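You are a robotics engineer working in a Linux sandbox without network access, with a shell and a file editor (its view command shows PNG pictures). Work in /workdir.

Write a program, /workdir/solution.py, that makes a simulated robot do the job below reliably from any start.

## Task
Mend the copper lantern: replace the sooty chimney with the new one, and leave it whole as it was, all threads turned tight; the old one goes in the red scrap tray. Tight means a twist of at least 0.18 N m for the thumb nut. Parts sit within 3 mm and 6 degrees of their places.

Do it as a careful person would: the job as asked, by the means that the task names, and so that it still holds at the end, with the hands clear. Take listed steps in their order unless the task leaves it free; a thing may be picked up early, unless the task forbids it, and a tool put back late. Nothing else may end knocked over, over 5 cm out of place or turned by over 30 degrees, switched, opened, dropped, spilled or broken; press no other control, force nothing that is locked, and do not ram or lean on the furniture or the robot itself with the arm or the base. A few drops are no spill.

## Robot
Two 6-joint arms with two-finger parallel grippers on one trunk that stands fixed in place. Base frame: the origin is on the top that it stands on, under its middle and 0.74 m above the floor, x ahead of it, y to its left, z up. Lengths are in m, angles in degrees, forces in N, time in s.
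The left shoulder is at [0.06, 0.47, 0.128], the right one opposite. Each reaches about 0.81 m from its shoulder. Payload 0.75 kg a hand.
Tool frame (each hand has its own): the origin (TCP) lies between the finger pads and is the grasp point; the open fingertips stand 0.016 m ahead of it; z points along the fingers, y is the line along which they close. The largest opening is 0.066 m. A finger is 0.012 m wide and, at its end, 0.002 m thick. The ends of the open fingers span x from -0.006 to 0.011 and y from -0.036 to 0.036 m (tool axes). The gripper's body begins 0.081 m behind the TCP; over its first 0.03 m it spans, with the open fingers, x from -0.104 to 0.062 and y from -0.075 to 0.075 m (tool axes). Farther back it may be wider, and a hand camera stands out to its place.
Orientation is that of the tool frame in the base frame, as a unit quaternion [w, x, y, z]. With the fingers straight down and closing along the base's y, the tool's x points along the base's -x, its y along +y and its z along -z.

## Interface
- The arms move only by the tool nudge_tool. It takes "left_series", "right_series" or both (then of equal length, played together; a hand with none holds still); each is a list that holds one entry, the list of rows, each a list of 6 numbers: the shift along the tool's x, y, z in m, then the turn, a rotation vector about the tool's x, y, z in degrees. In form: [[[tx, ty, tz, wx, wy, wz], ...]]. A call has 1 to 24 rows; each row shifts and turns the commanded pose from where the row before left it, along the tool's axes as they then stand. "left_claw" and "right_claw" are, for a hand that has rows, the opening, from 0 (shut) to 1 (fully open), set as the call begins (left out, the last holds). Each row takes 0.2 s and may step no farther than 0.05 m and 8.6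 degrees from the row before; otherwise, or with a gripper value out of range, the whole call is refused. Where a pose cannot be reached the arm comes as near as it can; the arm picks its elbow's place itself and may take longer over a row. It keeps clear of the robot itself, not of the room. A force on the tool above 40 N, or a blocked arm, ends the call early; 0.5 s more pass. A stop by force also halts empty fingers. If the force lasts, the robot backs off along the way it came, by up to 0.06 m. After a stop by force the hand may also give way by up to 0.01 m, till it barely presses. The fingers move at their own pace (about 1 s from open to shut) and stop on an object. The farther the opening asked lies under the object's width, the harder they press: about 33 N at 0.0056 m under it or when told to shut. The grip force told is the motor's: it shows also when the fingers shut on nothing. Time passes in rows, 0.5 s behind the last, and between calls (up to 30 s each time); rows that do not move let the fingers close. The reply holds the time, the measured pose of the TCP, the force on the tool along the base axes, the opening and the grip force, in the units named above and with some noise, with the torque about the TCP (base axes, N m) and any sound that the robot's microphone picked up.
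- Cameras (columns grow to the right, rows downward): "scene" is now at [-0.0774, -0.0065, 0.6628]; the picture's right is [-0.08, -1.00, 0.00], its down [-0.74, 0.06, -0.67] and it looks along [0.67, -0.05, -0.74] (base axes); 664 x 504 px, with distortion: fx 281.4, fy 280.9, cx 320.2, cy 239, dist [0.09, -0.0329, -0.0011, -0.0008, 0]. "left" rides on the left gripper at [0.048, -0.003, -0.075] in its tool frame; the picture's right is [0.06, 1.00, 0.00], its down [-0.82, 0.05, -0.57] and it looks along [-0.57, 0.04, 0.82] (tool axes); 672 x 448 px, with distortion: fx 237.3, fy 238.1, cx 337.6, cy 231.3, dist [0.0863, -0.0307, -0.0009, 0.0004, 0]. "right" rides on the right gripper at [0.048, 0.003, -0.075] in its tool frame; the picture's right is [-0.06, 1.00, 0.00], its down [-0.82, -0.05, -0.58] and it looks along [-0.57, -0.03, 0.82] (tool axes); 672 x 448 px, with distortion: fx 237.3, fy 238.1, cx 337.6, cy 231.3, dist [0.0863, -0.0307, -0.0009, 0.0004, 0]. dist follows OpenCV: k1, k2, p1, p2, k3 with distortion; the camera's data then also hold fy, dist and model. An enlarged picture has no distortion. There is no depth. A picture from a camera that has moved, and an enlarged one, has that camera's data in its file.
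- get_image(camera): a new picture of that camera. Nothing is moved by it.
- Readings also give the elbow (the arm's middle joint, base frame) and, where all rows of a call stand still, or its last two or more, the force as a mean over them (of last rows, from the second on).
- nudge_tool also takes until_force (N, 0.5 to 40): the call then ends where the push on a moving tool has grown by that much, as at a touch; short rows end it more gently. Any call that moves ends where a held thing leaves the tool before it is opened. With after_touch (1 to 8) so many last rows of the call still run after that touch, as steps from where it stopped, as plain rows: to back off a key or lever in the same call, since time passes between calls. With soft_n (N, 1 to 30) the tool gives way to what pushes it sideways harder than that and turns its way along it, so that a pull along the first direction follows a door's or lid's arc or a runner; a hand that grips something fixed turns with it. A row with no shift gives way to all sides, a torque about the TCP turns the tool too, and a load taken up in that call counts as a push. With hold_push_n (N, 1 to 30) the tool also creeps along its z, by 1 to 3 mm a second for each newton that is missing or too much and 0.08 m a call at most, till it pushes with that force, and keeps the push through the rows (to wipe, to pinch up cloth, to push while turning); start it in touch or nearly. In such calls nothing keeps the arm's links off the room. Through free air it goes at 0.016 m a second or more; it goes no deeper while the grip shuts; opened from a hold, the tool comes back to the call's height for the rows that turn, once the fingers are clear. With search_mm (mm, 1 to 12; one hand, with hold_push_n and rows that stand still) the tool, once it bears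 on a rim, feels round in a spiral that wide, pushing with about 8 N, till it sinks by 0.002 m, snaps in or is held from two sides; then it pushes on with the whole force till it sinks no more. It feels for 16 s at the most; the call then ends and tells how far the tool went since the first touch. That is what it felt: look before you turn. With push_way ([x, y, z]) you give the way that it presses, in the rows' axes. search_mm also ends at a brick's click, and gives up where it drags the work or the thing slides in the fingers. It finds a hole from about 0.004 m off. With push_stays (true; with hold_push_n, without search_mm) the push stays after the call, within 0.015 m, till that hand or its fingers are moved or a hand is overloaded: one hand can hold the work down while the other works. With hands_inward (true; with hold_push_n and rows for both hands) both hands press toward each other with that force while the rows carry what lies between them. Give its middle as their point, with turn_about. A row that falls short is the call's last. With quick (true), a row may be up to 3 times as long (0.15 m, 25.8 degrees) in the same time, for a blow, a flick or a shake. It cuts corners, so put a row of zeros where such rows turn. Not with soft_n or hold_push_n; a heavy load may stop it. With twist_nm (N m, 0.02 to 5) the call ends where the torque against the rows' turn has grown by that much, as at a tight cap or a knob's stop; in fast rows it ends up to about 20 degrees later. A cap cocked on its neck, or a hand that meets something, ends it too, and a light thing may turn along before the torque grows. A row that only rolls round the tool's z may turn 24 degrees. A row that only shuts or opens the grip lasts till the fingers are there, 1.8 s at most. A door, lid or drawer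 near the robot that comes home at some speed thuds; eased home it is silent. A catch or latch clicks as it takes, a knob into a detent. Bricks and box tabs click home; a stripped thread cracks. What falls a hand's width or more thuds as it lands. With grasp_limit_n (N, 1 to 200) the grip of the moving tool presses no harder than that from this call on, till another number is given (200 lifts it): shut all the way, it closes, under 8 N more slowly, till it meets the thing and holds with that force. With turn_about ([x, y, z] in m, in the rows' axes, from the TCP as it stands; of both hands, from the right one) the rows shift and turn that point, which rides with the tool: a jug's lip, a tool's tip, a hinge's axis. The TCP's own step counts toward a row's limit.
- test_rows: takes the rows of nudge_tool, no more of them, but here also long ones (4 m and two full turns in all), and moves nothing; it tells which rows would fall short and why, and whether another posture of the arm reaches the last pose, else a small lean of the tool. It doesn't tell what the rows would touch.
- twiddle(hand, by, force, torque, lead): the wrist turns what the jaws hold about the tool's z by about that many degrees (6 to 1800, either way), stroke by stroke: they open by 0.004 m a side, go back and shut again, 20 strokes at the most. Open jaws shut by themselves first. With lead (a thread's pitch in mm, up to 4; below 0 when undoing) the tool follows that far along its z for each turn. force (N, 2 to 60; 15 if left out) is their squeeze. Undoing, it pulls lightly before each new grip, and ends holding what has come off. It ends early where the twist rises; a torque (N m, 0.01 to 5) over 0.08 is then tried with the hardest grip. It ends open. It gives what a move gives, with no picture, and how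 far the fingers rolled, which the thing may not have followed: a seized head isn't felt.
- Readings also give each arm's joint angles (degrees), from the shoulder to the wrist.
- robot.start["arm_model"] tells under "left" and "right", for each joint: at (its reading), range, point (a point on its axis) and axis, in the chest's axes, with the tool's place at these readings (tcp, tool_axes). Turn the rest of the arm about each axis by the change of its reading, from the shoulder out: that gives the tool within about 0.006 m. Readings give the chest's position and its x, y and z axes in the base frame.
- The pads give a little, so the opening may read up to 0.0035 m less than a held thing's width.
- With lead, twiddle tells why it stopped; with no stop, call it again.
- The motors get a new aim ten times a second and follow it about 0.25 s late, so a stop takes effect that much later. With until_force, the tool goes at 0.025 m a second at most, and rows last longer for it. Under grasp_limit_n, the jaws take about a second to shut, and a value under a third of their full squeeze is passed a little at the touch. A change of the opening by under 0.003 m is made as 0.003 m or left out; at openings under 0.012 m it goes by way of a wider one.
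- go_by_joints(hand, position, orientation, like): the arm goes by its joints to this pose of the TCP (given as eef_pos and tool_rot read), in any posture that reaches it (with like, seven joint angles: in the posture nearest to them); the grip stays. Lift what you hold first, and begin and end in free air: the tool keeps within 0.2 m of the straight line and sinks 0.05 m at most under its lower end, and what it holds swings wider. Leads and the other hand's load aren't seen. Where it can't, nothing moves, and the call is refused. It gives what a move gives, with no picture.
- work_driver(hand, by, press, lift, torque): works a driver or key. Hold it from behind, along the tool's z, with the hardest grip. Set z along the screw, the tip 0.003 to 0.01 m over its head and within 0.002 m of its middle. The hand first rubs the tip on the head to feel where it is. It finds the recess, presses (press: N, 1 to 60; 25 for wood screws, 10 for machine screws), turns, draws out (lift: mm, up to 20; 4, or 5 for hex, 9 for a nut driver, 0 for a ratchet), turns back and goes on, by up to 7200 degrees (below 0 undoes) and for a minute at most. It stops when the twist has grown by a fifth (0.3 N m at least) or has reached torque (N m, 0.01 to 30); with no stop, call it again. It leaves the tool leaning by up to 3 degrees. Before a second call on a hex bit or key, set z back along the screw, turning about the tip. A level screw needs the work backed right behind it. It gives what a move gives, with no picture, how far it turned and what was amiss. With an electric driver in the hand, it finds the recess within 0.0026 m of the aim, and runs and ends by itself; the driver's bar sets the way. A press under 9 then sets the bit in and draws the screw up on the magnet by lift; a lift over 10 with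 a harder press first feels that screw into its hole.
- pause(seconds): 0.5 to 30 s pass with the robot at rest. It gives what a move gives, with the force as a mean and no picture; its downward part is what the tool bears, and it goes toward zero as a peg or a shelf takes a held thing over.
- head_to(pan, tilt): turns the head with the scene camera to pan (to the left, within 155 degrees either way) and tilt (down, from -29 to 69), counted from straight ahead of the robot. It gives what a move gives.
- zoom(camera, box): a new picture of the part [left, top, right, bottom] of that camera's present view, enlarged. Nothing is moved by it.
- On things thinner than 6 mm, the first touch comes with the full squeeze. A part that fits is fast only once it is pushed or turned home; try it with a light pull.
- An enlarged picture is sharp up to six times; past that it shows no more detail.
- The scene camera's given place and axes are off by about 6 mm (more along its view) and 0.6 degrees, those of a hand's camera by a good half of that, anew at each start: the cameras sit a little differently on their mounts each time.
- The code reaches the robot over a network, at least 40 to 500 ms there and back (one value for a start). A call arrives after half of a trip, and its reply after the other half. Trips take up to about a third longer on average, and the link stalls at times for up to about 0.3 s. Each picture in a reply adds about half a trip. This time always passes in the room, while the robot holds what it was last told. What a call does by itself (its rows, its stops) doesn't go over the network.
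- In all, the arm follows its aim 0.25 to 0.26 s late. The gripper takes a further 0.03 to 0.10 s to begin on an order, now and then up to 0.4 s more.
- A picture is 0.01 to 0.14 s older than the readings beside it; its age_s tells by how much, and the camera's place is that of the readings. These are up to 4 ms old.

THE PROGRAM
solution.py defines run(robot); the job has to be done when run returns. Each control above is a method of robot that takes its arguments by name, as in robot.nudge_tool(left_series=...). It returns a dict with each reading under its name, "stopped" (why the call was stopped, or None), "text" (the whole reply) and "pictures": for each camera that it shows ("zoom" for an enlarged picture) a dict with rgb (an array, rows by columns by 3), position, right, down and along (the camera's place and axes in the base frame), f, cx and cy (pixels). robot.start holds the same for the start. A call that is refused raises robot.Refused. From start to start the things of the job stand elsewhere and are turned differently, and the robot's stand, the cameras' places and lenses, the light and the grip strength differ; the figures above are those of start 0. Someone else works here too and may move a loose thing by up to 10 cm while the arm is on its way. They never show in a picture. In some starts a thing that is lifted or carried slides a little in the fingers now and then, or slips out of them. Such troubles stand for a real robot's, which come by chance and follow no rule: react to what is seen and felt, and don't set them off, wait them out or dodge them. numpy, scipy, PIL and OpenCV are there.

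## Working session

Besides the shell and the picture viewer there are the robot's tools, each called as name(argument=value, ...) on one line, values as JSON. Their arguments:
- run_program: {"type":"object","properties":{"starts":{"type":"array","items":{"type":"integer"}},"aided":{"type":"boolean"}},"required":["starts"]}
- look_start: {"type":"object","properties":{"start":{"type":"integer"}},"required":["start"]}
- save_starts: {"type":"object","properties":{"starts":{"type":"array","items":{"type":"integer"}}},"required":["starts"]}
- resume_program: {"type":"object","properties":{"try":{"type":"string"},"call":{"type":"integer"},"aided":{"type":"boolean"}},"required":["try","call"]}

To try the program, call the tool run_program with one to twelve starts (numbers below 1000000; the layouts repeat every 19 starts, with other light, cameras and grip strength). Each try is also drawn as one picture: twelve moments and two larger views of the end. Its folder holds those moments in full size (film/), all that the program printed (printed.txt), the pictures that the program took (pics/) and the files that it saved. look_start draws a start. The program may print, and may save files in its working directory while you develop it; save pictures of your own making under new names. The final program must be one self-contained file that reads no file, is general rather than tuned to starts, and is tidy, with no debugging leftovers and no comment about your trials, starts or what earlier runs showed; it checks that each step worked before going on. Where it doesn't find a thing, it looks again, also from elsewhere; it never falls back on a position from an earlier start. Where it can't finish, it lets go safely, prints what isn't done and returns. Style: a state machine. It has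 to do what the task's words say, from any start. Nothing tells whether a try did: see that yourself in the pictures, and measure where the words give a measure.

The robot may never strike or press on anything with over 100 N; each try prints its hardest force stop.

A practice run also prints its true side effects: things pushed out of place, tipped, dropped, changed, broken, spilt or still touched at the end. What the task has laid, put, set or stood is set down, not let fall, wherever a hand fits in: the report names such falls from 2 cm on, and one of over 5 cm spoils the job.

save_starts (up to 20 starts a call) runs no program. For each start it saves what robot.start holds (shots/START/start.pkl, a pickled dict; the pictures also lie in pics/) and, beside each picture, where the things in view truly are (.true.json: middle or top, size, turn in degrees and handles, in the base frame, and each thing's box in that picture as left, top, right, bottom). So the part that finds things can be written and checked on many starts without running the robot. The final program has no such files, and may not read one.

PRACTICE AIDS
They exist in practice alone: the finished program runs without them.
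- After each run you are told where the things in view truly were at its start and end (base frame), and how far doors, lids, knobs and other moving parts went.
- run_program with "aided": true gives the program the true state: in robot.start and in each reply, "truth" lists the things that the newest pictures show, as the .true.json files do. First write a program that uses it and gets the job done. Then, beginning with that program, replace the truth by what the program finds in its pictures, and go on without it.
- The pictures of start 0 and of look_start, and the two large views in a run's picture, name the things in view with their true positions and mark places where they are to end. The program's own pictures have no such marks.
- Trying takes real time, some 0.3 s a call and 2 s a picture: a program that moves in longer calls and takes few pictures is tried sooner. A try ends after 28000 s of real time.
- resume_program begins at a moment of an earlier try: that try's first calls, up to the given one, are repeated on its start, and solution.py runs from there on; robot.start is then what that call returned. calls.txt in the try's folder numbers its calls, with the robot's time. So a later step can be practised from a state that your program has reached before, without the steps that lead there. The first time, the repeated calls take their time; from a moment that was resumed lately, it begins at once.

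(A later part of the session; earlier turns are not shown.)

```bash
cd /workdir; cat src/e_world.py
```

```text
from d_arm import *
# ----------------------------------------------------------------------------
# What is where
# ----------------------------------------------------------------------------

BOARD_TOP = 10 * MM
PINCH = pose([3 * MM, 0, 14 * MM])

# Colours as a View's tones less those of the grey board: the middle, and how far they spread.
COPPER = (-0.1, 0.80, 0.72), (0.90, 0.25, 0.25)
RED = (-0.2, 1.12, 0.48), (0.80, 0.40, 0.17)
BRASS = (0.0, 0.33, 0.87), (0.90, 0.20, 0.30)
AMBER = (0.0, 0.22, 0.47), (0.30, 0.14, 0.27)
GLASS = (0.8, -0.14, -0.08), (0.35, 0.14, 0.12)
SOOT = (-0.6, 0.10, 0.12), (0.55, 0.16, 0.17)


class Part:
    """A thing on the board. A lantern part has a seat on the foot; it is guided over the last entry mm down to
    that and is clear of it lift mm higher. It is gripped grip mm above its underside, where it is width mm wide."""

    def __init__(self, name, shape, colour, seat=(0, 0), entry=0, lift=0, grip=0, width=0, squeeze=15, round_=True):
        self.name, self.shape, self.colour, self.squeeze, self.round = name, shape, colour, squeeze, round_
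        self.seat = pose([seat[0] * MM, 0, seat[1] * MM])
        self.entry, self.lift, self.grip, self.width = entry * MM, lift * MM, grip * MM, width * MM
        self.opening = min(max(self.width + 13 * MM, 30 * MM), WIDEST)
        self.base, self.local = None, None

    @property
    def known(self):
        return self.local is not None and (self.base is None or self.base.known)

    @property
    def pose(self):
        return self.local if self.base is None else self.base.pose @ self.local

    @property
    def points(self):
        return apply(self.pose, self.shape.points)

    def put(self, local, base=None):
        """Notes that the part has this pose on base (the foot, the tray or a hand) or stands free."""
        self.local, self.base = local, base

    def grasp(self, yaw, lean):
        """The tool's pose in the part's frame."""
        return pose([0, 0, self.grip], fingers_down(yaw, lean)) @ pose([0, 0, 10 * MM * np.sin(lean) ** 2]) @ inv(PINCH)

    def rests(self):
        """The poses in which the part can rest on a level top, with its middle over the origin."""
        yaws = np.arange(0, 180, 15) * DEG
        turns = [rot(UP * yaw) for yaw in ([0] if self.round else yaws)]
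        if self.shape in (CHIMNEY, GLOBE):
            turns += [rot(UP * yaw) @ rot([0, np.pi / 2, 0]) for yaw in yaws]
        return [pose(-turn @ self.shape.middle * FLAT - (self.shape.points @ turn[2]).min() * UP, turn) for turn in turns]


class World:
    def __init__(self):
        self.board = None
        self.foot = Part("lantern", FOOT, COPPER, grip=188, width=6.6, squeeze=40, round_=False)
        self.tray = Part("scrap tray", TRAY, RED, round_=False)
        self.new = Part("new chimney", CHIMNEY, GLASS, (0, 38), entry=10, lift=26, grip=58, width=30)
        self.old = Part("sooty chimney", CHIMNEY, SOOT, (0, 38), entry=10, lift=26, grip=58, width=30)
        self.globe = Part("globe", GLOBE, AMBER, (0, 38), entry=10, lift=72, grip=70, width=57)
        self.cowl = Part("cowl", COWL, COPPER, (0, 122), entry=6, lift=6, grip=20, width=44)
        self.yoke = Part("yoke", YOKE, BRASS, (0, 162), entry=16, lift=16, grip=3, width=20, squeeze=25, round_=False)
        self.nuts = [Part("thumb nut", NUT, BRASS, (x, 167), entry=11, lift=11, grip=7, width=25, squeeze=25)
                     for x in (-ROD_X, ROD_X)]
        self.parts = [self.foot, self.tray, self.new, self.old, self.globe, self.cowl, self.yoke] + self.nuts
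        for part in self.parts[3:]:
            part.put(part.seat, self.foot)

    def group(self, base):
        """A thing with all that stands on it."""
        return [base] + [part for part in self.parts if part.base is base]

    def shapes(self, without=()):
        return [(part.shape, part.pose) for part in self.parts if part.known and part not in without]

    def inset(self, place):
        """How far a place lies within the board's edges."""
        return (BOARD_SIZE / 2 - abs(apply(inv(self.board), place)[:2])).min()

    def level(self, place):
        return BOARD_TOP if self.inset(place) > -10 * MM else 0.0


def clearance(movers, obstacles):
    """The least distance between two lists of (shape, pose), and from the first down to the board."""
    least = FAR
    for shape, T in movers:
        middle = apply(T, shape.middle)
        least = min(least, (shape.points @ T[2, :3]).min() + T[2, 3] - BOARD_TOP + 6 * MM)
        for other, U in obstacles:
            if norm(apply(U, other.middle) - middle) < shape.radius + other.radius + least:
                between = inv(U) @ T
                least = min(least, other.distance(apply(between, shape.points)),
                            shape.distance(apply(inv(between), other.points)))
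    return least


def levelled(T, motion):
    """The pose T, moved only by the level shift and the turn about the vertical that are in motion."""
    return upright([*(motion @ T)[:2, 3], T[2, 3]], rotvec(motion)[2]) @ pose(axes=T)


def find_board(view):
    """The pose of the board: the grey oblong with the most wood around it."""
    pitch = 5 * MM
    places = (grid(1.2, 1.6, pitch) + [0.35, 0, BOARD_TOP]).reshape(241, 321, 3)
    warmth = cv2.remap(view.tones[..., 2].copy(), view.project(places).astype(np.float32), None, cv2.INTER_LINEAR)
    cells = grid(0.76, 0.76, pitch)
    found = []
    for yaw in np.arange(0, 180, 2) * DEG:
        inset = (BOARD_SIZE / 2 - abs(cells @ rot(UP * yaw))[:, :2]).min(1).reshape(153, 153)
        inside, around = (inset > 0) & (inset < 40 * MM), (inset < 0) & (inset > -20 * MM)
        score = cv2.filter2D(warmth, -1, around / around.sum() - inside / inside.sum(), borderType=cv2.BORDER_CONSTANT)
        found.append((score.max(), upright(places.reshape(-1, 3)[score.argmax()], yaw)))
    score, board = max(found, key=lambda f: f[0])
    if score < 0.12:
        raise Trouble("the work board is not in sight")
    return board


class Search:
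    """Looks over the whole board with one camera."""

    def __init__(self, world, camera, cover=()):
        self.world, self.camera, self.cover = world, camera, list(cover)
        self.view = camera.picture(apply(world.board, BOARD.points), 70 * MM)
        self.tones = self.view.tones - self.view.tone_at(apply(world.board, grid(*BOARD_SIZE * 0.9, 20 * MM)))

    def guesses(self, part, others):
        """Poses in which the part would explain a patch of its colour, with how well; the best first."""
        view, (middle, spread) = self.view, part.colour
        hidden = view.silhouette(others)
        coloured = ((((self.tones - middle) / spread) ** 2).sum(2) < 1).astype(np.uint8) * (1 - hidden)
        likeness = (coloured + 0.3 * hidden).astype(np.float32)
        height = BOARD_TOP + min(part.shape.middle[2], 30 * MM)
        places = []
        for mask in (coloured * view.silhouette([(BOARD, self.world.board)]), coloured):
            _, _, stats, centres = cv2.connectedComponentsWithStats(cv2.morphologyEx(mask, cv2.MORPH_OPEN, np.ones((3, 3))))
            for place in view.on_level(centres[1 + np.argsort(-stats[1:, cv2.CC_STAT_AREA])[:6]], height):
                if self.world.inset(place) > -0.12 and all(norm(place - other) > 10 * MM for other in places):
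                    places.append(place)
        found = [view.match(likeness, part.shape, shifted(rest, place * FLAT + self.world.level(place) * UP))
                 for place in places for rest in part.rests()]
        return sorted((f for f in found if f[0] > 0.25), key=lambda f: -f[0])

    def find(self, part):
        """Notes where the part is and gives True, if it is in sight."""
        group = self.world.group(part)
        others = self.world.shapes(without=group) + self.cover
        shown = [(part.shape, np.eye(4))] + [(p.shape, p.local) for p in group[1:] if p.shape is not CHIMNEY]
        guesses = self.guesses(part, others)
        for _ in range(3):
            if not guesses:
                break
            best, place = guesses[0]
            here = [norm(apply(T - place, part.shape.middle)) < 30 * MM for _, T in guesses]
            view = self.camera.picture(apply(place, part.shape.points), 25 * MM)
            fits = []
            for score, T in (guess for guess, near in zip(guesses, here) if near and guess[0] > 0.75 * best):
                turn = 0 if part.round and tilt(T) < 0.1 else 8 * DEG
                motion, share = view.fit([(shape, T @ local) for shape, local in shown], others,
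                                         pose(apply(T, part.shape.middle)), [8 * MM, 8 * MM, 0, 0.3 * DEG, 0.3 * DEG, turn], 8 * MM, 1)
                fits.append((share, score, levelled(T, motion)))
            share, _, T = max(fits, key=lambda fit: fit[0] + fit[1])
            if share > 0.45:
                part.put(T)
                return True
            guesses = [guess for guess, near in zip(guesses, here) if not near]
        return False
```

```bash
cd /workdir; cat src/f_hand.py
```

```text
from e_world import *
# ----------------------------------------------------------------------------
# A hand: it looks, finds its way, picks, places and turns nuts
# ----------------------------------------------------------------------------

PITCH = 1 * MM
THREAD = 6 * MM
STROKE = 300 * DEG
SNUG, TIGHT = 0.07, 0.25


class Hand(Arm):
    known = True

    def __init__(self, robot, name, world):
        super().__init__(robot, name)
        self.world, self.held, self.other = world, None, None
        self.camera = Camera(robot, name)
        self.given = self.mount = inv(self.read) @ self.camera.lens.pose

    @property
    def pose(self):
        return self.tool

    # Looking

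    def fingers(self, tool, width, shapes=FINGERS):
        return [(shapes[side], tool @ pose([0, side * width / 2, 0])) for side in (-1, 1)]

    def picture(self, points, margin):
        self.camera.lens.pose = self.tool @ self.mount
        view = self.camera.picture(points, margin)
        self.given, view.pose = inv(self.read) @ view.pose, self.tool @ self.mount
        return view

    def calibrate(self):
        """Finds where the camera sits on the hand from the fingertips in its picture."""
        edges = self.fingers(self.tool, self.width, FINGER_EDGES)
        view = self.picture(np.vstack([apply(T, shape.points) for shape, T in edges]), 8 * MM)
        view.pose = self.tool @ self.given
        motion, share = view.fit(edges, [], self.tool, [4 * MM] * 3 + [0.3 * DEG] * 3, search=10 * MM)
        self.mount = inv(self.tool) @ inv(motion) @ view.pose
        return share

    def look(self, part, search=4 * MM):
        """Measures a standing part, the lantern if it stands in that, and what the hand holds."""
        world = self.world
        base = world.foot if part.base is world.foot else part
        group = world.group(base)
        view = self.picture(np.vstack([p.points for p in group + [self.held] if p]), search + 4 * MM)
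        if self.held:
            self.fit_held(view)
        group = [p for p in group if p.shape is not CHIMNEY or world.cowl not in group]
        self.fit_group(view, group, search, (-3 * DEG, 0, 3 * DEG) if search > 6 * MM and not base.round else (0,))
        share = self.fit_group(view, [p for p in group if p is base or not (p.round or p is part)], 2 * MM, (0,))
        if part is not base and share > 0.45:
            T, share = self.fit_part(view, part, part.pose, [2 * MM] * 3 + [0.5 * DEG, 0.5 * DEG, 3 * DEG], 5 * MM)
            part.put(inv(base.pose) @ T, base)
        if share < 0.45:
            raise Trouble(f"the {part.name} is not where it was")

    def fit_group(self, view, group, search, turns):
        """Fits parts as one body, trying several turns. Gives the share of their edges that were found."""
        others = self.world.shapes(without=group) + self.fingers(self.tool, self.width)
        tilt_by = (0.7 * DEG + search * 1.5) * (1 if group[0] is self.world.foot else 0.3)
        spread = [search, search, 1.5 * MM + search / 6, tilt_by, tilt_by, 1 * DEG + search * 4]
        frame = pose(np.mean([apply(p.pose, p.shape.middle) for p in group], 0))
        fits = []
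        for turn in (0, 10 * DEG, 20 * DEG) if group[0].shape is NUT else turns:
            guess = frame @ upright([0, 0, 0], turn) @ inv(frame)
            motion, share = view.fit([(p.shape, guess @ p.pose) for p in group], others, frame, spread, search)
            fits.append((motion @ guess, share))
        motion, share = max(fits, key=lambda fit: fit[1])
        if share >= 0.4:
            self.adopt(group[0], motion)
            view.pose = self.tool @ self.mount
        return share

    def adopt(self, part, motion):
        """As the part stands level at a known height, the rest of its fitted motion is the hand's error."""
        level = levelled(part.pose, motion)
        tool = level @ inv(motion @ part.pose) @ self.tool
        part.put(shifted(level, (self.tool[:3, 3] - tool[:3, 3]) * FLAT))
        self.rise, self.skew = tool[2, 3] - self.read[2, 3], tool[:3, :3] @ self.read[:3, :3].T

    def fit_part(self, view, part, frame, spread, search):
        """Fits one part alone; a nut is tried at several turns. Gives its pose and the share of edges found."""
        others = self.world.shapes(without=[part]) + self.fingers(self.tool, self.width)
        fits = []
        for turn in (0, 10, 20) if part.shape is NUT else (0,):
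            guess = part.pose @ upright([0, 0, 0], turn * DEG)
            motion, share = view.fit([(part.shape, guess)], others, frame, spread, search)
            fits.append((motion @ guess, share))
        return max(fits, key=lambda fit: fit[1])

    def fit_held(self, view):
        part = self.held
        spread = [2 * MM, 0.5 * MM, 2 * MM, 1 * DEG, 3 * DEG, (5 if part.shape is NUT else 1) * DEG]
        T, share = self.fit_part(view, part, self.tool @ PINCH, spread, 6 * MM)
        if share > 0.4:
            part.put(inv(self.tool) @ T, self)

    # Finding its way

    def outward(self, place):
        return bearing(place[:3, 3] - self.chain.shoulder)

    def body(self, joints, width):
        read, points, axes = self.chain.links(joints)
        tool = pose(read[:3, 3] + self.rise * UP, self.skew @ read[:3, :3])
        along = unit(points[4] - points[2])
        forearm = pose(points[2], np.array([np.cross(axes[4], along), axes[4], along]).T)
        return [(PALM, tool), (FOREARM, forearm)] + self.fingers(tool, width)

    def obstacles(self, part):
        """All that is in the way of the hand while it handles that part."""
        things = self.world.shapes(self.world.group(part) if part else ())
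        robot = [(MAST, np.eye(4)), (ARM_BASE, pose(self.chain.shoulder * FLAT))]
        return things + robot + self.other.body(self.other.joints, self.other.width)

    def room(self, joints, obstacles, width):
        body = self.body(joints, width)
        if self.held:
            body.append((self.held.shape, body[0][1] @ self.held.local))
        return clearance(body, obstacles)

    def travel(self, target, opening=None):
        """Goes to a pose by a way that keeps clear of everything known."""
        start, end, obstacles = self.joints, self.joints_for(target), self.obstacles(self.held)
        width = max(self.width, opening or 0)
        levers = np.array([0.5, 0.5, 0.35, 0.2, 0.2, 0.08])
        rooms = [self.room(joints, obstacles, width) for joints in (start, end)]
        if rooms[1] < 2 * MM:
            raise Trouble("there is no room for the hand")

        def clear(a, b, wanted):
            length, gone = norm(levers * (b - a)), 0.0
            while gone < length:
                joints = a + (b - a) * gone / length
                needed = min([wanted] + [room - 1.5 * MM + 0.08 * norm(levers * (joints - tip))
                                         for room, tip in zip(rooms, (start, end))])
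                room = self.room(joints, obstacles, width)
                if room < needed:
                    return False
                gone += max(room - needed, 6 * MM)
            return True

        def stops(tool, joints):
            """The posture itself and others above and beside it."""
            out = unit((tool[:3, 3] - self.chain.shoulder) * FLAT)
            side = np.cross(UP, out)
            found = [joints]
            for up in (0.01, 0.04, 0.08, 0.13, 0.19, 0.25):
                for back, left in ((0, 0), (0.05, 0), (0.13, 0), (0.02, 0.06), (0.02, -0.06), (0.04, 0.13), (0.04, -0.13)):
                    place = tool[:3, 3] + up * UP - back * out + left * side
                    tries = (self.chain.inverse(pose(place, rot(-side * lean * DEG) @ tool[:3, :3])) for lean in (0, 12, 25))
                    found += [joints for joints in tries if joints is not None][:1]
            return found

        for wanted in (25 * MM, 14 * MM, 7 * MM):
            route = [end] if clear(start, end, wanted) else None
            if route is None:
                firsts = [joints for joints in stops(self.read, start) if clear(start, joints, wanted)]
                lasts = [joints for joints in stops(self.as_read(target), end) if clear(end, joints, wanted)]
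                routes = sorted(([a, b, end] for a in firsts for b in lasts),
                                key=lambda r: sum(norm(levers * (q - p)) for p, q in zip([start] + r, r)))
                route = next((r for r in routes[::max(1, len(routes) // 80)] if clear(r[0], r[1], wanted)), None)
            if route:
                for last, joints in zip([start] + route, route):
                    if joints is not last:
                        self.sweep(joints, opening=opening)
                return
        raise Trouble("there is no clear way")

    def stance(self, part, place, lean, lift):
        """The cost and the yaw of the best way to grip, with that lean, a part that is at place."""
        obstacles = self.obstacles(part)
        options = []
        for yaw in np.arange(0, 360, 10 if part.round and tilt(place) < 0.5 else 180) * DEG:
            tool = place @ part.grasp(yaw, lean)
            tools = [shifted(tool, 6 * MM * UP), shifted(tool, (lift + 14 * MM) * UP), self.hover(part, tool)]
            spare = min(self.chain.spare_reach(self.as_read(T)) for T in tools)
            turn = abs(wrap(bearing(np.cross(tool[:3, 1], UP)) - self.outward(place)))
            if 18 * MM < spare < 0.35 and turn < 160 * DEG:
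                options.append((0.2 * turn + 0.04 / spare, yaw, tools))
        best = (np.inf, 0.0)
        for cost, yaw, tools in sorted(options, key=lambda option: option[0]):
            if cost > best[0]:
                break
            room = FAR
            for joints in (self.chain.inverse(self.as_read(T)) for T in tools):
                if room > 4 * MM:
                    room = 0 if joints is None else min(room, clearance(self.body(joints, part.opening), obstacles))
            if room > 4 * MM:
                best = min(best, (cost + max(0.0, 0.03 / room - 1.5), yaw))
        return best

    def hover(self, part, tool, above=15 * MM):
        """The pose behind a grasp in which the fingertips stand that far above the part."""
        return tool @ pose([0, 0, -max(part.shape.top - part.grip, 8 * MM) - 2 * MM - above])

    # Picking and placing

    def creep(self, target, step=2.5 * MM, firm=3.5 * MM):
        """Inches up or down the vertical through the target. True if it got there, False if something bears."""
        way = np.sign(target[2, 3] - self.tool[2, 3])
        ahead = 0.0
        for _ in range(60):
            before, height = self.joints, self.tool[2, 3]
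            left = way * (target[2, 3] - height)
            if left < 0.8 * MM:
                return True
            asked = ahead + min(step if ahead == 0 else step / 2, left)
            self.inch(pose([*target[:2, 3], height + way * asked], target))
            ahead = asked - way * (self.tool[2, 3] - height)
            if ahead > firm or (way < 0 and ahead > 1.5 * MM and self.force[2] > 9):
                break
            if ahead < 0.5 * asked:
                self.learn(before)
                ahead = 0.0
        return False

    def shut(self, part, squeeze):
        self.relax(4, opening=0, grasp_limit_n=squeeze)
        if abs(self.width + 0.5 * MM - part.width) > 3 * MM:
            raise Trouble(f"the fingers missed the {part.name}")

    def above_seat(self, part):
        return (inv(self.world.foot.pose @ part.seat) @ part.pose)[2, 3]

    def pick(self, part, yaw, lean):
        def grasp():
            return part.pose @ part.grasp(yaw + first - bearing(part.pose[:3, 1]) * spins, lean)

        spins = part.round and tilt(part.pose) < 0.5
        first = bearing(part.pose[:3, 1]) * spins
        self.travel(self.hover(part, grasp()), part.opening)
        self.look(part, 20 * MM)
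        self.settle(self.hover(part, grasp(), 3 * MM), 1.2 * MM, 2 * MM, 4)
        self.look(part)
        self.settle(grasp() @ pose([0, 0, -2 * MM]), 1.5 * MM, 3 * MM, 2)
        self.settle(grasp(), 0.8 * MM, 1 * MM, 3)
        self.shut(part, part.squeeze)
        start, guided = self.tool, part.base is self.world.foot
        height = self.above_seat(part) if guided else part.lift
        part.put(inv(start) @ part.pose, self)
        self.held = part
        if guided:
            self.creep(shifted(start, (part.entry - height + 3 * MM) * UP), 3.5 * MM, 7 * MM)
            self.look(self.world.foot, 6 * MM)
            if self.above_seat(part) < (height + part.entry) / 2 + 1 * MM:
                self.creep(start)
                self.let_go(shifted(part.seat, height * UP), self.world.foot)
                raise Trouble(f"the {part.name} does not come off")
        self.settle(shifted(start, (part.lift - height + 10 * MM) * UP), 3 * MM, 2.5 * MM, 4)

    def place(self, goal, yaw, base=None):
        """Sets the held part down at goal, a pose on base, with the hand turned by yaw in the goal's frame."""
        part, foot = self.held, self.world.foot

        def tool(height):
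            grasp = inv(part.local)
            spin = yaw - bearing(np.cross(grasp[:3, 1], UP))
            spin -= 0 if part.round else wrap(spin, np.pi)
            return shifted((base.pose if base else np.eye(4)) @ goal @ upright([0, 0, 0], spin) @ grasp, height * UP)

        if part is foot:
            self.glide(tool(10 * MM))
        else:
            self.travel(tool((part.lift if base else 0) + (30 if base and part.shape is NUT else 14) * MM))
        if base is foot:
            self.look(self.world.yoke if part.shape is NUT else foot, 15 * MM)
            self.insert(tool)
            self.let_go(upright((inv(foot.pose) @ part.pose)[:3, 3] * FLAT + goal[2, 3] * UP + THREAD * (part.shape is NUT) * UP), foot)
            return
        if base:
            self.look(base, 25 * MM)
            self.settle(tool(part.lift + 6 * MM), 2 * MM, 4 * MM, 3)
            self.glide(tool(10 * MM))
        else:
            self.fit_held(self.picture(part.points, 10 * MM))
        if self.creep(tool(-12 * MM), firm=(9 if part is foot else 3.5) * MM) or self.tool[2, 3] > tool(8 * MM)[2, 3]:
            raise Trouble(f"the {part.name} does not touch down where it should")
        stands = (inv(base.pose) if base else np.eye(4)) @ part.pose
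        self.let_go(upright([*stands[:2, 3], goal[2, 3]], bearing(stands[:3, 0])), base)

    def insert(self, tool):
        """Lowers the held part into its seat, feeling around if it meets the rim; tool(height) is the pose for that."""
        part, foot = self.held, self.world.foot
        rest = THREAD if part.shape is NUT else 0.0
        if part.lift > part.entry:
            self.settle(tool(part.lift + 4 * MM), 1.2 * MM, 3 * MM, 4)
        self.settle(tool(part.entry + 7 * MM), 1.2 * MM, 2.5 * MM, 4)
        for attempt in range(9):
            aside = rot(UP * 2.4 * attempt)[:, 0] * 0.7 * MM * np.sqrt(max(attempt - 1, 0))
            self.look(foot)
            self.creep(shifted(tool(part.entry + 3 * MM), aside), 1.5 * MM)
            self.look(foot)
            self.creep(shifted(tool(part.entry - 2 * MM), aside), 1.5 * MM)
            self.creep(shifted(tool(rest - 4 * MM), aside))
            self.look(foot)
            if self.above_seat(part) < rest + 2.5 * MM:
                return
            self.creep(tool(part.entry + 5 * MM), 3.5 * MM, 7 * MM)
        raise Trouble(f"the {part.name} does not go into its place")

    def let_go(self, local, base):
        """Opens the fingers, notes where the held part now stands, and backs away from it."""
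        part = self.held
        self.relax()
        self.relax(opening=part.opening)
        self.held = None
        part.put(local, base)
        self.glide(self.hover(part, self.tool))

    # Turning nuts

    def at_nut(self, nut, turn=0.0, firm=False):
        """The pose for gripping a nut on its rod: on the wrist's axis for long strokes, mid-pad for firm ones."""
        tool = pose(nut.pose[:3, 3] + nut.grip * UP, fingers_down(self.outward(nut.pose) + turn)) @ inv(PINCH)
        return tool if firm else tool @ pose([PINCH[0, 3], 0, -1 * MM])

    def visit(self, nut):
        self.travel(self.hover(nut, self.at_nut(nut)), nut.opening)
        self.look(nut, 15 * MM)
        self.settle(self.hover(nut, self.at_nut(nut), 0), 1.5 * MM, 2 * MM, 3)
        self.look(nut)

    def grip_nut(self, nut, turn, squeeze, firm=False):
        """Rolls the open fingers round the nut to that turn, centres them on it by sight and shuts them."""
        self.roll(self.joints_for(self.at_nut(nut, turn))[5] - self.joints[5])
        T, share = self.fit_part(self.picture(nut.points, 12 * MM), nut, nut.pose, [3 * MM, 3 * MM, 0, 0, 0, 5 * DEG], 7 * MM)
        if share < 0.4:
            raise Trouble("the thumb nut is not between the fingers")
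        foot = self.world.foot
        foot.put(shifted(foot.pose, (T - nut.pose)[:3, 3] * FLAT))
        self.settle(self.at_nut(nut, turn, firm), 0.8 * MM, 1.2 * MM, 4)
        self.shut(nut, squeeze)

    def turn_nut(self, nut, angle, firm=False):
        """Turns the gripped nut clockwise by angle. Gives the twist against that, with the wrist's friction."""
        if firm:
            start, count = self.chain.forward(self.aim) @ PINCH, int(np.ceil(abs(angle) / (7 * DEG)))
            self.send([self.chain.inverse(start @ upright([0, 0, 0], angle * (k + 1) / count) @ inv(PINCH)) for k in range(count)])
        else:
            self.roll(angle)
        height = np.clip(self.above_seat(nut) - PITCH * angle / (2 * np.pi), 0, THREAD)
        nut.put(shifted(nut.seat, height * UP), nut.base)
        return np.sign(angle) * self.torque[2]

    def unscrew(self, nut):
        """Turns a nut up to the end of its thread."""
        self.visit(nut)
        height = self.above_seat(nut)
        if height < 2 * MM:
            height = 0.0
            self.grip_nut(nut, -30 * DEG, 60, firm=True)
            self.turn_nut(nut, -60 * DEG, firm=True)
            self.relax(opening=nut.opening)
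        for _ in range(max(2, int(np.ceil((THREAD + 0.6 * PITCH - height) / PITCH * 2 * np.pi / STROKE)))):
            self.grip_nut(nut, -STROKE / 2, 12)
            self.turn_nut(nut, -STROKE)
            self.relax(opening=nut.opening)
        self.leave(nut)

    def run_down(self, nut):
        """Turns a nut down its thread with a light grip until it bears."""
        self.visit(nut)
        twists = []
        for _ in range(11):
            self.grip_nut(nut, STROKE / 2, 12)
            self.inch(shifted(self.tool, -0.7 * MM * UP))
            for _ in range(8):
                twists.append(self.turn_nut(nut, STROKE / 8))
                if twists[-1] > min(np.median(twists), 0.15) + SNUG:
                    self.relax(opening=nut.opening)
                    self.leave(nut)
                    return
            self.relax(opening=nut.opening)
        self.leave(nut)
        raise Trouble("the thumb nut does not take on its thread")

    def tighten(self, nut):
        """Turns a snug nut on in small steps until it takes the full twist."""
        self.visit(nut)
        for _ in range(4):
            self.grip_nut(nut, 30 * DEG, 60, firm=True)
            for _ in range(12):
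                if self.turn_nut(nut, 5 * DEG, firm=True) > 0.1 + TIGHT:
                    self.relax(opening=nut.opening)
                    self.leave(nut)
                    return
            self.relax(opening=nut.opening)
        self.leave(nut)
        raise Trouble("the thumb nut does not come tight")

    def leave(self, nut):
        self.glide(self.hover(nut, self.tool))
        self.roll(self.joints_for(self.at_nut(nut))[5] - self.joints[5])
        self.look(nut, 8 * MM)
```

```bash
cd /workdir; cat src/g_job.py; cat dev/h.py dev/mock.py dev/mk.py dev/dv.py lg.sh mont.py
```

```text
from f_hand import *
# ----------------------------------------------------------------------------
# The job
# ----------------------------------------------------------------------------

class State(Enum):
    PREPARE = auto()
    SURVEY = auto()
    DRAW_NEAR = auto()
    TAKE_OFF = auto()
    SCRAP = auto()
    PUT_ON = auto()
    RUN_DOWN = auto()
    TIGHTEN = auto()
    PUT_BACK = auto()
    CHECK = auto()
    RECOVER = auto()
    GIVE_UP = auto()
    END = auto()


class Job:
    def __init__(self, robot):
        self.robot, self.world = robot, World()
        self.head = Camera(robot, "scene")
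        self.hand, other = (Hand(robot, name, self.world) for name in ("right", "left"))
        self.hand.other, other.other = other, self.hand
        self.home = None
        self.snug, self.tight = set(), set()

    def run(self, state=State.PREPARE):
        while state is not State.END:
            state = getattr(self, state.name.lower())() or self.next_state()

    def seated(self, part):
        if part.base is not self.world.foot:
            return False
        miss = gap(part.seat, part.local)
        return (norm(miss[:2]) < 3 * MM and tilt(part.local) < 6 * DEG
                and miss[2] < 3 * MM + THREAD * (part.shape is NUT and part not in self.snug))

    def next_part(self):
        """The lowest part that is not in its place, and those on the lantern that are in its way."""
        world = self.world
        stack = [world.new, world.globe, world.cowl, world.yoke]
        for k, part in enumerate(stack + world.nuts):
            if not self.seated(part):
                over = (stack + world.nuts)[k + 1:] if part in stack else []
                return part, [p for p in over if p.base is world.foot]
        return None, []

    def next_state(self):
        world = self.world
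        part, in_the_way = self.next_part()
        slack = [nut for nut in world.nuts if nut not in self.tight]
        if (part or slack) and not self.handy(world.foot.pose, 32 * MM):
            return State.DRAW_NEAR
        if in_the_way:
            return State.TAKE_OFF
        if world.old.base is not world.tray:
            return State.SCRAP
        if any(self.seated(nut) and nut not in self.snug for nut in world.nuts):
            return State.RUN_DOWN
        if part:
            return State.PUT_ON
        if slack:
            return State.TIGHTEN
        if norm(gap(world.foot.pose, self.home)[:2]) > 25 * MM or norm(gap(world.foot.pose, self.home)[3:]) > 15 * DEG:
            return State.PUT_BACK
        return State.CHECK

    def handy(self, place, spare):
        """Whether the hand reaches both nuts from straight above, with that much to spare, of a lantern at place."""
        return all(self.hand.chain.spare_reach(place @ nut.seat @ nut.grasp(0, 0)) > spare for nut in self.world.nuts)

    def draw_near(self):
        """Lifts the lantern by its ring to a nearby free place within good reach, out of the way to the far things."""
        world, hand = self.world, self.hand
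        start, obstacles = world.foot.pose, hand.obstacles(world.foot)
        lines = [(p.pose[:3, 3] - hand.chain.shoulder) * FLAT for p in (world.new, world.tray)]

        def cost(shift):
            way = (start[:3, 3] + shift - hand.chain.shoulder) * FLAT
            return norm(shift) + sum(1.5 * max(0.0, 0.09 - norm(np.cross(unit(line), way))) for line in lines if norm(line) > norm(way))

        def free(shift):
            return (self.handy(shifted(start, shift), 52 * MM) and world.inset(start[:3, 3] + shift) > 85 * MM
                    and all(clearance([(FOOT, shifted(start, share * shift + 25 * MM * UP))], obstacles) > (5 + 20 * share) * MM
                            for share in (1, 0.75, 0.5, 0.25)))

        shift = next(filter(free, sorted(grid(0.4, 0.4, 20 * MM), key=cost)), None)
        if shift is None or not self.move(world.foot, [shifted(start, shift)]):
            raise Trouble("the lantern cannot be brought within reach")

    def put_back(self):
        if not self.move(self.world.foot, [self.home]):
            raise Trouble("the lantern cannot be put back")

    def take_off(self):
        part = self.next_part()[1][-1]
        if part.shape is NUT:
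            self.snug.discard(part)
            self.tight.discard(part)
            self.hand.unscrew(part)
        self.set_aside(part)

    def scrap(self):
        self.deliver(self.world.old, self.tray_spots(), self.world.tray)

    def put_on(self):
        part = self.next_part()[0]
        self.deliver(part, [part.seat], self.world.foot)

    def run_down(self):
        nut = next(nut for nut in self.world.nuts if self.seated(nut) and nut not in self.snug)
        self.hand.run_down(nut)
        self.snug.add(nut)

    def tighten(self):
        nut = next(nut for nut in self.world.nuts if nut not in self.tight)
        self.hand.tighten(nut)
        self.tight.add(nut)

    def check(self):
        self.park(self.hand)
        return State.END

    def park(self, hand):
        hand.travel(pose(hand.chain.shoulder * FLAT + [0.22, 0, 0.36], fingers_down(0)))

    def prepare(self):
        """Takes both arms out of the head's view, finds the board and readies the arm that is nearer to it."""
        hands = self.hand, self.hand.other
        for hand in hands:
            self.park(hand)
        self.robot.head_to(pan=0, tilt=55)
        self.head.lens = View(self.robot.get_image(camera="scene")["pictures"]["scene"])
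        self.world.board = find_board(self.head.lens)
        self.hand = min(hands, key=lambda hand: norm(hand.chain.shoulder - self.world.board[:3, 3]))
        self.hand.resync()
        self.hand.calibrate()
        return State.SURVEY

    def survey(self):
        world, hand = self.world, self.hand
        self.park(hand)
        loose = [part for part in world.parts if part.base is None]
        for part in loose:
            part.put(None)
        search = Search(world, self.head)
        missing = [part for part in loose if not search.find(part)]
        if missing:
            raise Trouble(f"the {missing[0].name} is nowhere to be seen")
        self.inspect(loose)
        if self.home is None:
            self.home = world.foot.pose

    def inspect(self, loose):
        """Looks at the lantern from above, and corrects the places that the head saw by what that shows."""
        hand, foot = self.hand, self.world.foot
        seen = foot.pose
        way = (seen[:3, 3] - hand.chain.shoulder) * FLAT
        hand.travel(pose(seen[:3, 3] + 0.235 * UP - unit(way) * max(0.0, norm(way) - 0.47), fingers_down(bearing(way))))
        hand.look(foot, 30 * MM)
        hand.look(foot)
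        for part in loose:
            if part is not foot:
                part.put(shifted(part.pose, (foot.pose - seen)[:3, 3]))

    def spots(self, part):
        """Free places on the board within easy reach, the best first."""
        world = self.world
        taken = np.vstack([apply(T, shape.points) for shape, T in self.hand.obstacles(part)])
        taken = cKDTree(taken[taken[:, 2] < 0.2, :2])
        places = apply(world.board, grid(*BOARD_SIZE - 2 * (part.shape.radius * (not part.round) * 0.7 + 40 * MM), 15 * MM))
        room = taken.query(places[:, :2])[0] - np.linalg.norm(part.shape.points[:, :2], axis=1).max()
        reach = np.linalg.norm((places - self.hand.chain.shoulder) * FLAT, axis=1)
        off_lantern = np.linalg.norm((places - world.foot.pose[:3, 3]) * FLAT, axis=1)
        off_mast = np.linalg.norm(places * FLAT, axis=1)
        cost = (abs(reach - 0.37) + 6 * np.maximum(0.06 - room, 0) + 4 * np.maximum(reach - 0.48, 0)
                + 3 * np.maximum(0.17 - off_lantern, 0) + 3 * np.maximum(0.2 - off_mast, 0))
        chosen = []
        for k in np.argsort(cost):
            if room[k] > 20 * MM and all(norm(places[k] - other) > 35 * MM for other in chosen):
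                chosen.append(places[k])
        return [upright(place, self.hand.outward(pose(place))) for place in chosen[:12]]

    def move(self, part, goals, base=None):
        """Takes a part to one of these poses on base, the earlier the better. False if no grip suits both ends."""
        hand, world = self.hand, self.world
        leans = np.radians(range(0, 11 if world.foot in (base, part.base) else 66, 5))
        if hand.held:
            leans = [np.arctan2(-part.local[0, 2], -part.local[2, 2])]
        least, plan = np.inf, None
        for lean in leans:
            cost = 3 * lean + (lean > 2 * DEG)
            if cost < least:
                here, yaw = (0.0, None) if hand.held else hand.stance(part, part.pose, lean, part.lift if part.base else 0)
                for rank, goal in enumerate(goals):
                    if cost + here + 0.3 * rank < least:
                        there, turn = hand.stance(part, base.pose @ goal if base else goal, lean, part.lift if base else 0)
                        if cost + here + 0.3 * rank + there < least:
                            least, plan = cost + here + 0.3 * rank + there, (yaw, lean, goal, turn)
        if plan:
            yaw, lean, goal, turn = plan
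            if not hand.held:
                hand.pick(part, yaw, lean)
            hand.place(goal, turn, base)
            hand.look(base if base is world.tray else part, 10 * MM)
        return plan is not None

    def set_aside(self, part):
        if not self.move(part, self.spots(part)):
            raise Trouble(f"there is no way to set the {part.name} aside")

    def deliver(self, part, goals, base):
        """Moves a part to a pose on base, changing the grip on the board if one grip won't do."""
        if not self.move(part, goals, base):
            self.set_aside(part)
            if not self.move(part, goals, base):
                raise Trouble(f"the {part.name} cannot be brought to its place")

    def tray_spots(self):
        """Places on the tray's floor, those that the board supports and that are nearest first."""
        tray = self.world.tray.pose

        def cost(place):
            place = apply(tray, place)
            return norm(place - self.hand.chain.shoulder) + 3 * max(0.0, 20 * MM - self.world.inset(place))

        return [pose(place + 4 * MM * UP) for place in sorted(grid(64 * MM, 36 * MM, 25 * MM), key=cost)[:4]]
"""Dev harness: traces hands, saves overlays, checkpoints."""
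import sys,pickle,time,traceback; sys.path[:0]=['/workdir/src','/workdir/dev']
from g_job import *
import c_vision
from rec import Rec
from PIL import Image
np.set_printoptions(suppress=True,linewidth=200,precision=1)
S=dict(k=0,fits=[],views=None,robot=None)
def f6(g): return np.r_[g[:3]/MM,g[3:]/DEG].round(1)
def wrapm(cls,name,after=None,before=None):
    f=getattr(cls,name)
    def g(self,*a,**k):
        if before: before(self,*a,**k)
        r=None
        try: r=f(self,*a,**k); return r
        finally:
            if after: after(self,r,*a,**k)
    setattr(cls,name,g)
def sent(A,r,aims,opening=None,**o):
    R=A.reply; who=[f.name for f in traceback.extract_stack() if f.name not in('g','sent','follow','inch')][-2:]
    ex=[l for l in R['text'].split('\n') if not l.startswith(('left_','right_','time','chest','head','right joints','left joints'))]
    print(f"  #{S['robot'].n} {R['time']} {A.name[0]} {'/'.join(who)} {len(aims)}",(A.tool[:3,3]/MM).round(1),'lag',((A.joints-A.aim)/DEG).round(1),'F',A.force,'Tz',A.torque[2],'w',round(A.width/MM,1),*ex)
def fitted(v,r,things,others,frame,spread,search=0,*a,**k):
    if r is not None: S['fits'].append((v,v.pose.copy(),things,others,frame,spread,search,r))
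def flush(tag):
    F=S['fits']; S['fits']=[]
    if not F: return
    v=F[-1][0]; im=v.rgb.copy(); keep=v.pose; best={}
    for f in F:
        key=tuple(id(t[0]) for t in f[2])
        if f[0] is v and (key not in best or f[-1][1]>best[key][-1][1]): best[key]=f
    rec=[]
    for (_,P,things,others,frame,spread,search,(M,sh)),col in zip(best.values(),[(0,255,0),(0,255,255),(255,0,255)]*3):
        v.pose=P; p,_=v.edge_points([(s,M@T) for s,T in things],others,spacing=5)
        for u in np.round(v.project(p)).astype(int): im[u[1],u[0]]=col
        tag+=f' {sh:.2f}'; print('      fit',S['k'],len(p),round(sh,2),f6(gap(frame,M@frame)))
        nm=lambda L:[(NAMES.get(id(s)),T) for s,T in L]
        rec.append(dict(pose=P,things=nm(things),others=nm(others),frame=frame,spread=spread,search=search,M=M,share=sh))
    v.pose=keep
    cv2.putText(im,f"{S['k']} {tag}",(3,14),0,0.5,(255,255,0),1)
    Image.fromarray(im).save(f"o{S['k']:03d}.jpg",quality=92,subsampling=0)
    pickle.dump(dict(k=S['k'],tag=tag,call=S['robot'].n,png=cv2.imencode('.png',v.rgb)[1],f=v.f,centre=v.centre,fits=rec),S['views']); S['views'].flush()
    S['k']+=1
def looked(A,r,part,*a,**k):
    flush(part.name); t=getattr(S['robot'],'last',{}).get('truth')
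    if t:
        p=A.held or part; L=[x for x in (t['things'] if isinstance(t,dict) else t) if 'centre' in x]; c=apply(p.pose,p.shape.middle)
        M=sorted([x for x in L if p.name in x['name'] and 'leaf' not in x['name']],key=lambda x:norm(c-x['centre']))[:1]+[x for x in L if x['name']=='lantern foot' and p is not A.world.foot]
        print('      true',*[(np.array(x['centre'])/MM).astype(int) for x in M])
    print('    look',part.name,(part.pose[:3,3]/MM).round(1),round(bearing(part.pose[:3,0])/DEG,1),'rise',round(A.rise/MM,1),'skew',(rotvec(A.skew)/DEG).round(1),
      *(['held',(A.held.local[:3,3]/MM).round(1),(A.held.local[:2,2]/DEG).round(1),'to seat',f6(gap(A.held.seat,inv(A.world.foot.pose)@A.held.pose))[:3]] if A.held else []),*(['local',f6(gap(part.seat,part.local))[:3],round(tilt(part.local)/DEG,1)] if part.base is A.world.foot else []))
import b_shapes
NAMES={id(v):k for k,v in vars(b_shapes).items() if isinstance(v,Shape)}
for k in(-1,1): NAMES[id(FINGERS[k])]=f'FINGERS[{k}]'; NAMES[id(FINGER_EDGES[k])]=f'FINGER_EDGES[{k}]'
wrapm(Arm,'send',sent); wrapm(View,'fit',fitted); wrapm(Hand,'look',looked)
wrapm(Hand,'calibrate',lambda A,r:(flush('calib'),print('calib',f6(gap(A.given,A.mount)))))
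def t0(*a,**k): S['t']=time.process_time()
wrapm(Hand,'travel',lambda A,r,*a,**k:print('    travel',round(time.process_time()-S['t'],1),'s'),t0)
wrapm(Hand,'pick',None,lambda A,p,y,l:print('PICK',p.name,(p.pose[:3,3]/MM).round(),'yaw',round(wrap(bearing((p.pose@p.grasp(y,0))[:3,0])+np.pi-A.outward(p.pose))/DEG),'lean',round(l/DEG)))
wrapm(Hand,'place',None,lambda A,g,y,b=None:print('PLACE',A.held.name,(g[:3,3]/MM).round(),b and b.name,'yaw',round(wrap(bearing(((b.pose@g) if b else g)[:3,0])+y-A.outward((b.pose@g) if b else g))/DEG)))
for n in('unscrew','run_down','tighten'):
    if hasattr(Hand,n): wrapm(Hand,n,None,lambda A,p,*a,n=n:print(n.upper(),round(p.seat[0,3]/MM)))
wrapm(Search,'find',lambda s,r,p:(flush('find '+p.name),print('FIND',p.name,r,(p.pose[:3,3]/MM).round() if r else '',round(tilt(p.pose)/DEG) if r else '')))
wrapm(Camera,'picture',None,lambda *a:flush('-'))
class P(pickle.Pickler):
    def persistent_id(s,o):
        if o is S['robot']: return 'robot'
        if isinstance(o,Shape): return NAMES[id(o)]
class U(pickle.Unpickler):
    def persistent_load(s,n): return S['robot'] if n=='robot' else eval(n)
View.__getstate__=lambda v:{k:x for k,x in vars(v).items() if k not in('rgb','tones')}
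def keep(obj):
    n=S['robot'].n; P(open(f'{n}.st','wb')).dump(obj); print('KEEP',n)
def begin(robot,state=None):
    S['robot']=robot=Rec(robot); sys.stdout=open('dbg.txt','w',buffering=1); S['views']=open('views.pkl','wb'); S['k']=0
    if not state: return robot,None
    robot.n=int(state.split('/')[1])
    return robot,U(open(f'/workdir/runs/{state}.st','rb')).load()
def from_truth(W,robot):
    T={t['name']:t for t in (robot.start['truth']['things'] if isinstance(robot.start['truth'],dict) else robot.start['truth'])}
    for p,n in ((W.foot,'brass yoke'),(W.new,'new chimney'),(W.tray,'scrap')): p.put(upright([*T[n].get('centre',T[n].get('top'))[:2],.01],T[n]['yaw']*DEG))
def snap(R,part,tag='snap'):
    g=R.world.group(part)
    v=R.picture(np.vstack([apply(p.pose,p.shape.points) for p in g]),10*MM)
    v.fit([(p.shape,p.pose) for p in g],R.world.shapes(g)+R.fingers(R.tool,R.width),pose(apply(part.pose,part.shape.middle)),[6*MM]*3+[1*DEG]*3,10*MM); flush(tag+' '+part.name)

def entered(J,n):
    print('=====',n,J.hand.reply['time'],'cpu',round(time.process_time()))
    if S['robot'] is not None and S.get('views'): keep(J)
for st in State:
    n=st.name.lower()
    if hasattr(Job,n): wrapm(Job,n,None,lambda J,n=n:entered(J,n))
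"""Kinematic mock: no pictures; the world model is taken as true. Tests planning and control flow."""
import sys,pickle,time; sys.path[:0]=['/workdir/src','/workdir/dev']
import h
from h import *
LAY={0:((.29,-.035),(.417,.212,143),(.379,.052)),1:((.255,-.071),(.481,.014,45),(.392,.112)),3:((.255,-.071),(.416,.033,23),(.232,.058)),4:((.325,0),(.552,.085,45),(.4,.071)),
5:((.255,-.071),(.392,.013,57),(.332,.092)),6:((.255,-.071),(.481,.014,45),(.39,.066)),7:((.255,-.071),(.406,-.004,59),(.311,.081)),8:((.29,-.035),(.413,.151,127),(.18,-.062)),9:((.255,-.071),(.359,.136,8),(.138,-.12)),
10:((.255,-.071),(.481,.014,45),(.416,.104)),11:((.255,-.071),(.481,.014,45),(.348,.106)),12:((.325,0),(.552,.085,45),(.418,.097)),13:((.255,-.071),(.417,.011,114),(.266,.103)),15:((.255,-.071),(.481,.014,45),(.375,.093)),
17:((.255,-.071),(.42,.028,148),(.281,.088)),18:((.255,-.071),(.481,.014,45),(.322,.027))}
class Mock:
    class Refused(Exception): pass
    def __init__(s): s.start=pickle.load(open('/workdir/shots/7/start.pkl','rb')); s.n=0
    def __getattr__(s,n): return lambda **k:dict(s.start,stopped=None,text='')
def send(A,aims,opening=None,**o):
    P=[A.chain.forward(j) for j in [A.aim]+list(aims)]
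    for a,b in zip(P,P[1:]):
        d=inv(a)@b; r=rotvec(d)/DEG
        assert norm(d[:3,3])<.05 and (norm(r)<8.6 or (norm(r[:2])<.05 and abs(r[2])<24)),(d[:3,3],r)
    A.aim=aims[-1]; e=A.aim+USUAL_SAG-A.joints; j=A.joints+np.sign(e)*np.maximum(abs(e)-np.radians([.3,.55,.3,.1,.1,.3]),0); r=A.chain.forward(j); W=A.world; A.robot.n+=1
    if A.held:
        p=A.held; T=r@p.local; z=.01
        if p is not W.foot and norm((inv(W.foot.pose@p.seat)@T)[:2,3])<.004: z=.01+p.seat[2,3]+(THREAD if p.shape is NUT else 0)
        if apply(T,p.shape.points)[:,2].min()<z-.001 and r[2,3]<A.read[2,3]: j,r=A.joints,A.read
    A.joints,A.read=j,r; A.torque=np.zeros(3)
    if opening: A.width=opening
def shut(A,p,f): A.width=p.width
tn=Hand.turn_nut
def turn_nut(A,nut,a,firm=False):
    tn(A,nut,a,firm); A.torque[2]=.5*(A.above_seat(nut)<1e-5); return A.torque[2]
Arm.send=send; Hand.shut=shut; Hand.turn_nut=turn_nut; Arm.resync=Hand.calibrate=Hand.look=Hand.fit_held=Hand.picture=lambda *a,**k:1
Hand.fit_part=lambda A,v,p,*a:(p.pose,1)
import g_job
def job(k):
    f,t,n=LAY[k]; F=upright([*f,.01],45*DEG); g_job.find_board=lambda v:F@pose([0,-.04,0]); J=Job(Mock()); W=J.world
    T={W.foot:F,W.tray:upright([*t[:2],.01],t[2]*DEG),W.new:upright([*n,.01])}
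    class Se:
        def __init__(s,*a): pass
        def find(s,p,*a): p.put(T[p]); return True
    g_job.Search=Se; return J
import sys; sys.path[:0]=['/workdir/dev']
from mock import *
import io
for k in ([int(x) for x in sys.argv[1:]] or LAY):
    J=job(k); so=sys.stdout; sys.stdout=b=io.StringIO(); t=time.time(); e=''
    try: J.run()
    except Exception: e=traceback.format_exc()[-700:]
    sys.stdout=so; L=b.getvalue().split('\n')
    if len(sys.argv)>1: print('\n'.join(l for l in L if l and l[0] not in ' ='))
    print(k,'calls',J.robot.n,'moves',sum(l.startswith('PICK') for l in L),'leans',[l.split()[-1] for l in L if l.startswith('PICK') and not l.endswith(' 0')],'cpu',round(time.time()-t),e,*[l for l in L if l.startswith(('Trouble','Not'))])
import sys; sys.path[:0]=['/workdir/src','/workdir/dev']
from c_vision import *
import rec,time
from PIL import Image, ImageDraw
np.set_printoptions(suppress=True,linewidth=200,precision=2)
def rd(d,h):
    q=d[h+'_tool_rot']; return pose(d[h+'_eef_pos'],Rotation.from_quat([q[1],q[2],q[3],q[0]]).as_matrix())
def draw(v,things,others=(),text='',img=None,col=(0,255,0)):
    im=v.rgb.copy() if img is None else img
    p,_=v.edge_points(things,others,spacing=4)
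    for u in np.round(v.project(p)).astype(int): im[u[1],u[0]]=col
    if text: cv2.putText(im,text,(3,14),0,0.5,(255,255,0),1)
    return im
def sheet(ims,cols=2,sc=1,fn='/workdir/v/a.png'):
    ims=[cv2.resize(i,None,fx=sc,fy=sc,interpolation=cv2.INTER_AREA) if sc!=1 else i for i in ims]
    h=max(i.shape[0] for i in ims); w=max(i.shape[1] for i in ims)
    W=np.zeros((h*((len(ims)+cols-1)//cols),w*cols,3),np.uint8)
    for k,i in enumerate(ims): W[h*(k//cols):h*(k//cols)+i.shape[0],w*(k%cols):w*(k%cols)+i.shape[1]]=i
    Image.fromarray(W).save(fn)
import pickle,glob
def views(run):
    run=glob.glob(f'/workdir/runs/{run}*')[0]; f=open(run+'/views.pkl','rb'); V={}
    while True:
        try: d=pickle.load(f)
        except Exception: return V
        V[d['k']]=d
def mk(d,i=-1,moved=True):
    F=d['fits'][i]; P=inv(F['M'])@F['pose'] if moved else F['pose']
    return View(dict(rgb=cv2.imdecode(d['png'],1),f=d['f'],cx=d['centre'][0],cy=d['centre'][1],position=P[:3,3],right=P[:3,0],down=P[:3,1],along=P[:3,2]))
#!/bin/bash
cat /workdir/runs/$1*/dbg.txt | tr -s ' ' | sed 's/\[ /[/g; s/ \]/]/g'
import sys
from PIL import Image, ImageDraw
import os
# usage: mont.py cols scale flip files...
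if os.path.exists("/workdir/v/a.png"): os.remove("/workdir/v/a.png")
cols=int(sys.argv[1]); sc=float(sys.argv[2]); flip=int(sys.argv[3]); F=sys.argv[4:]
I=[Image.open(f).convert('RGB') for f in F]
I=[i.rotate(180) if flip and i.size==(672,448) else i for i in I]
I=[i.resize((int(i.width*sc),int(i.height*sc)),Image.LANCZOS) for i in I]
w=max(i.width for i in I); h=max(i.height for i in I)
W=Image.new('RGB',(w*cols,h*((len(I)+cols-1)//cols)))
for k,i in enumerate(I):
    ImageDraw.Draw(i).text((3,3),os.path.basename(F[k])[:-4],fill=(255,255,0)); W.paste(i,(w*(k%cols),h*(k//cols)))
W.save('/workdir/v/a.png')
```

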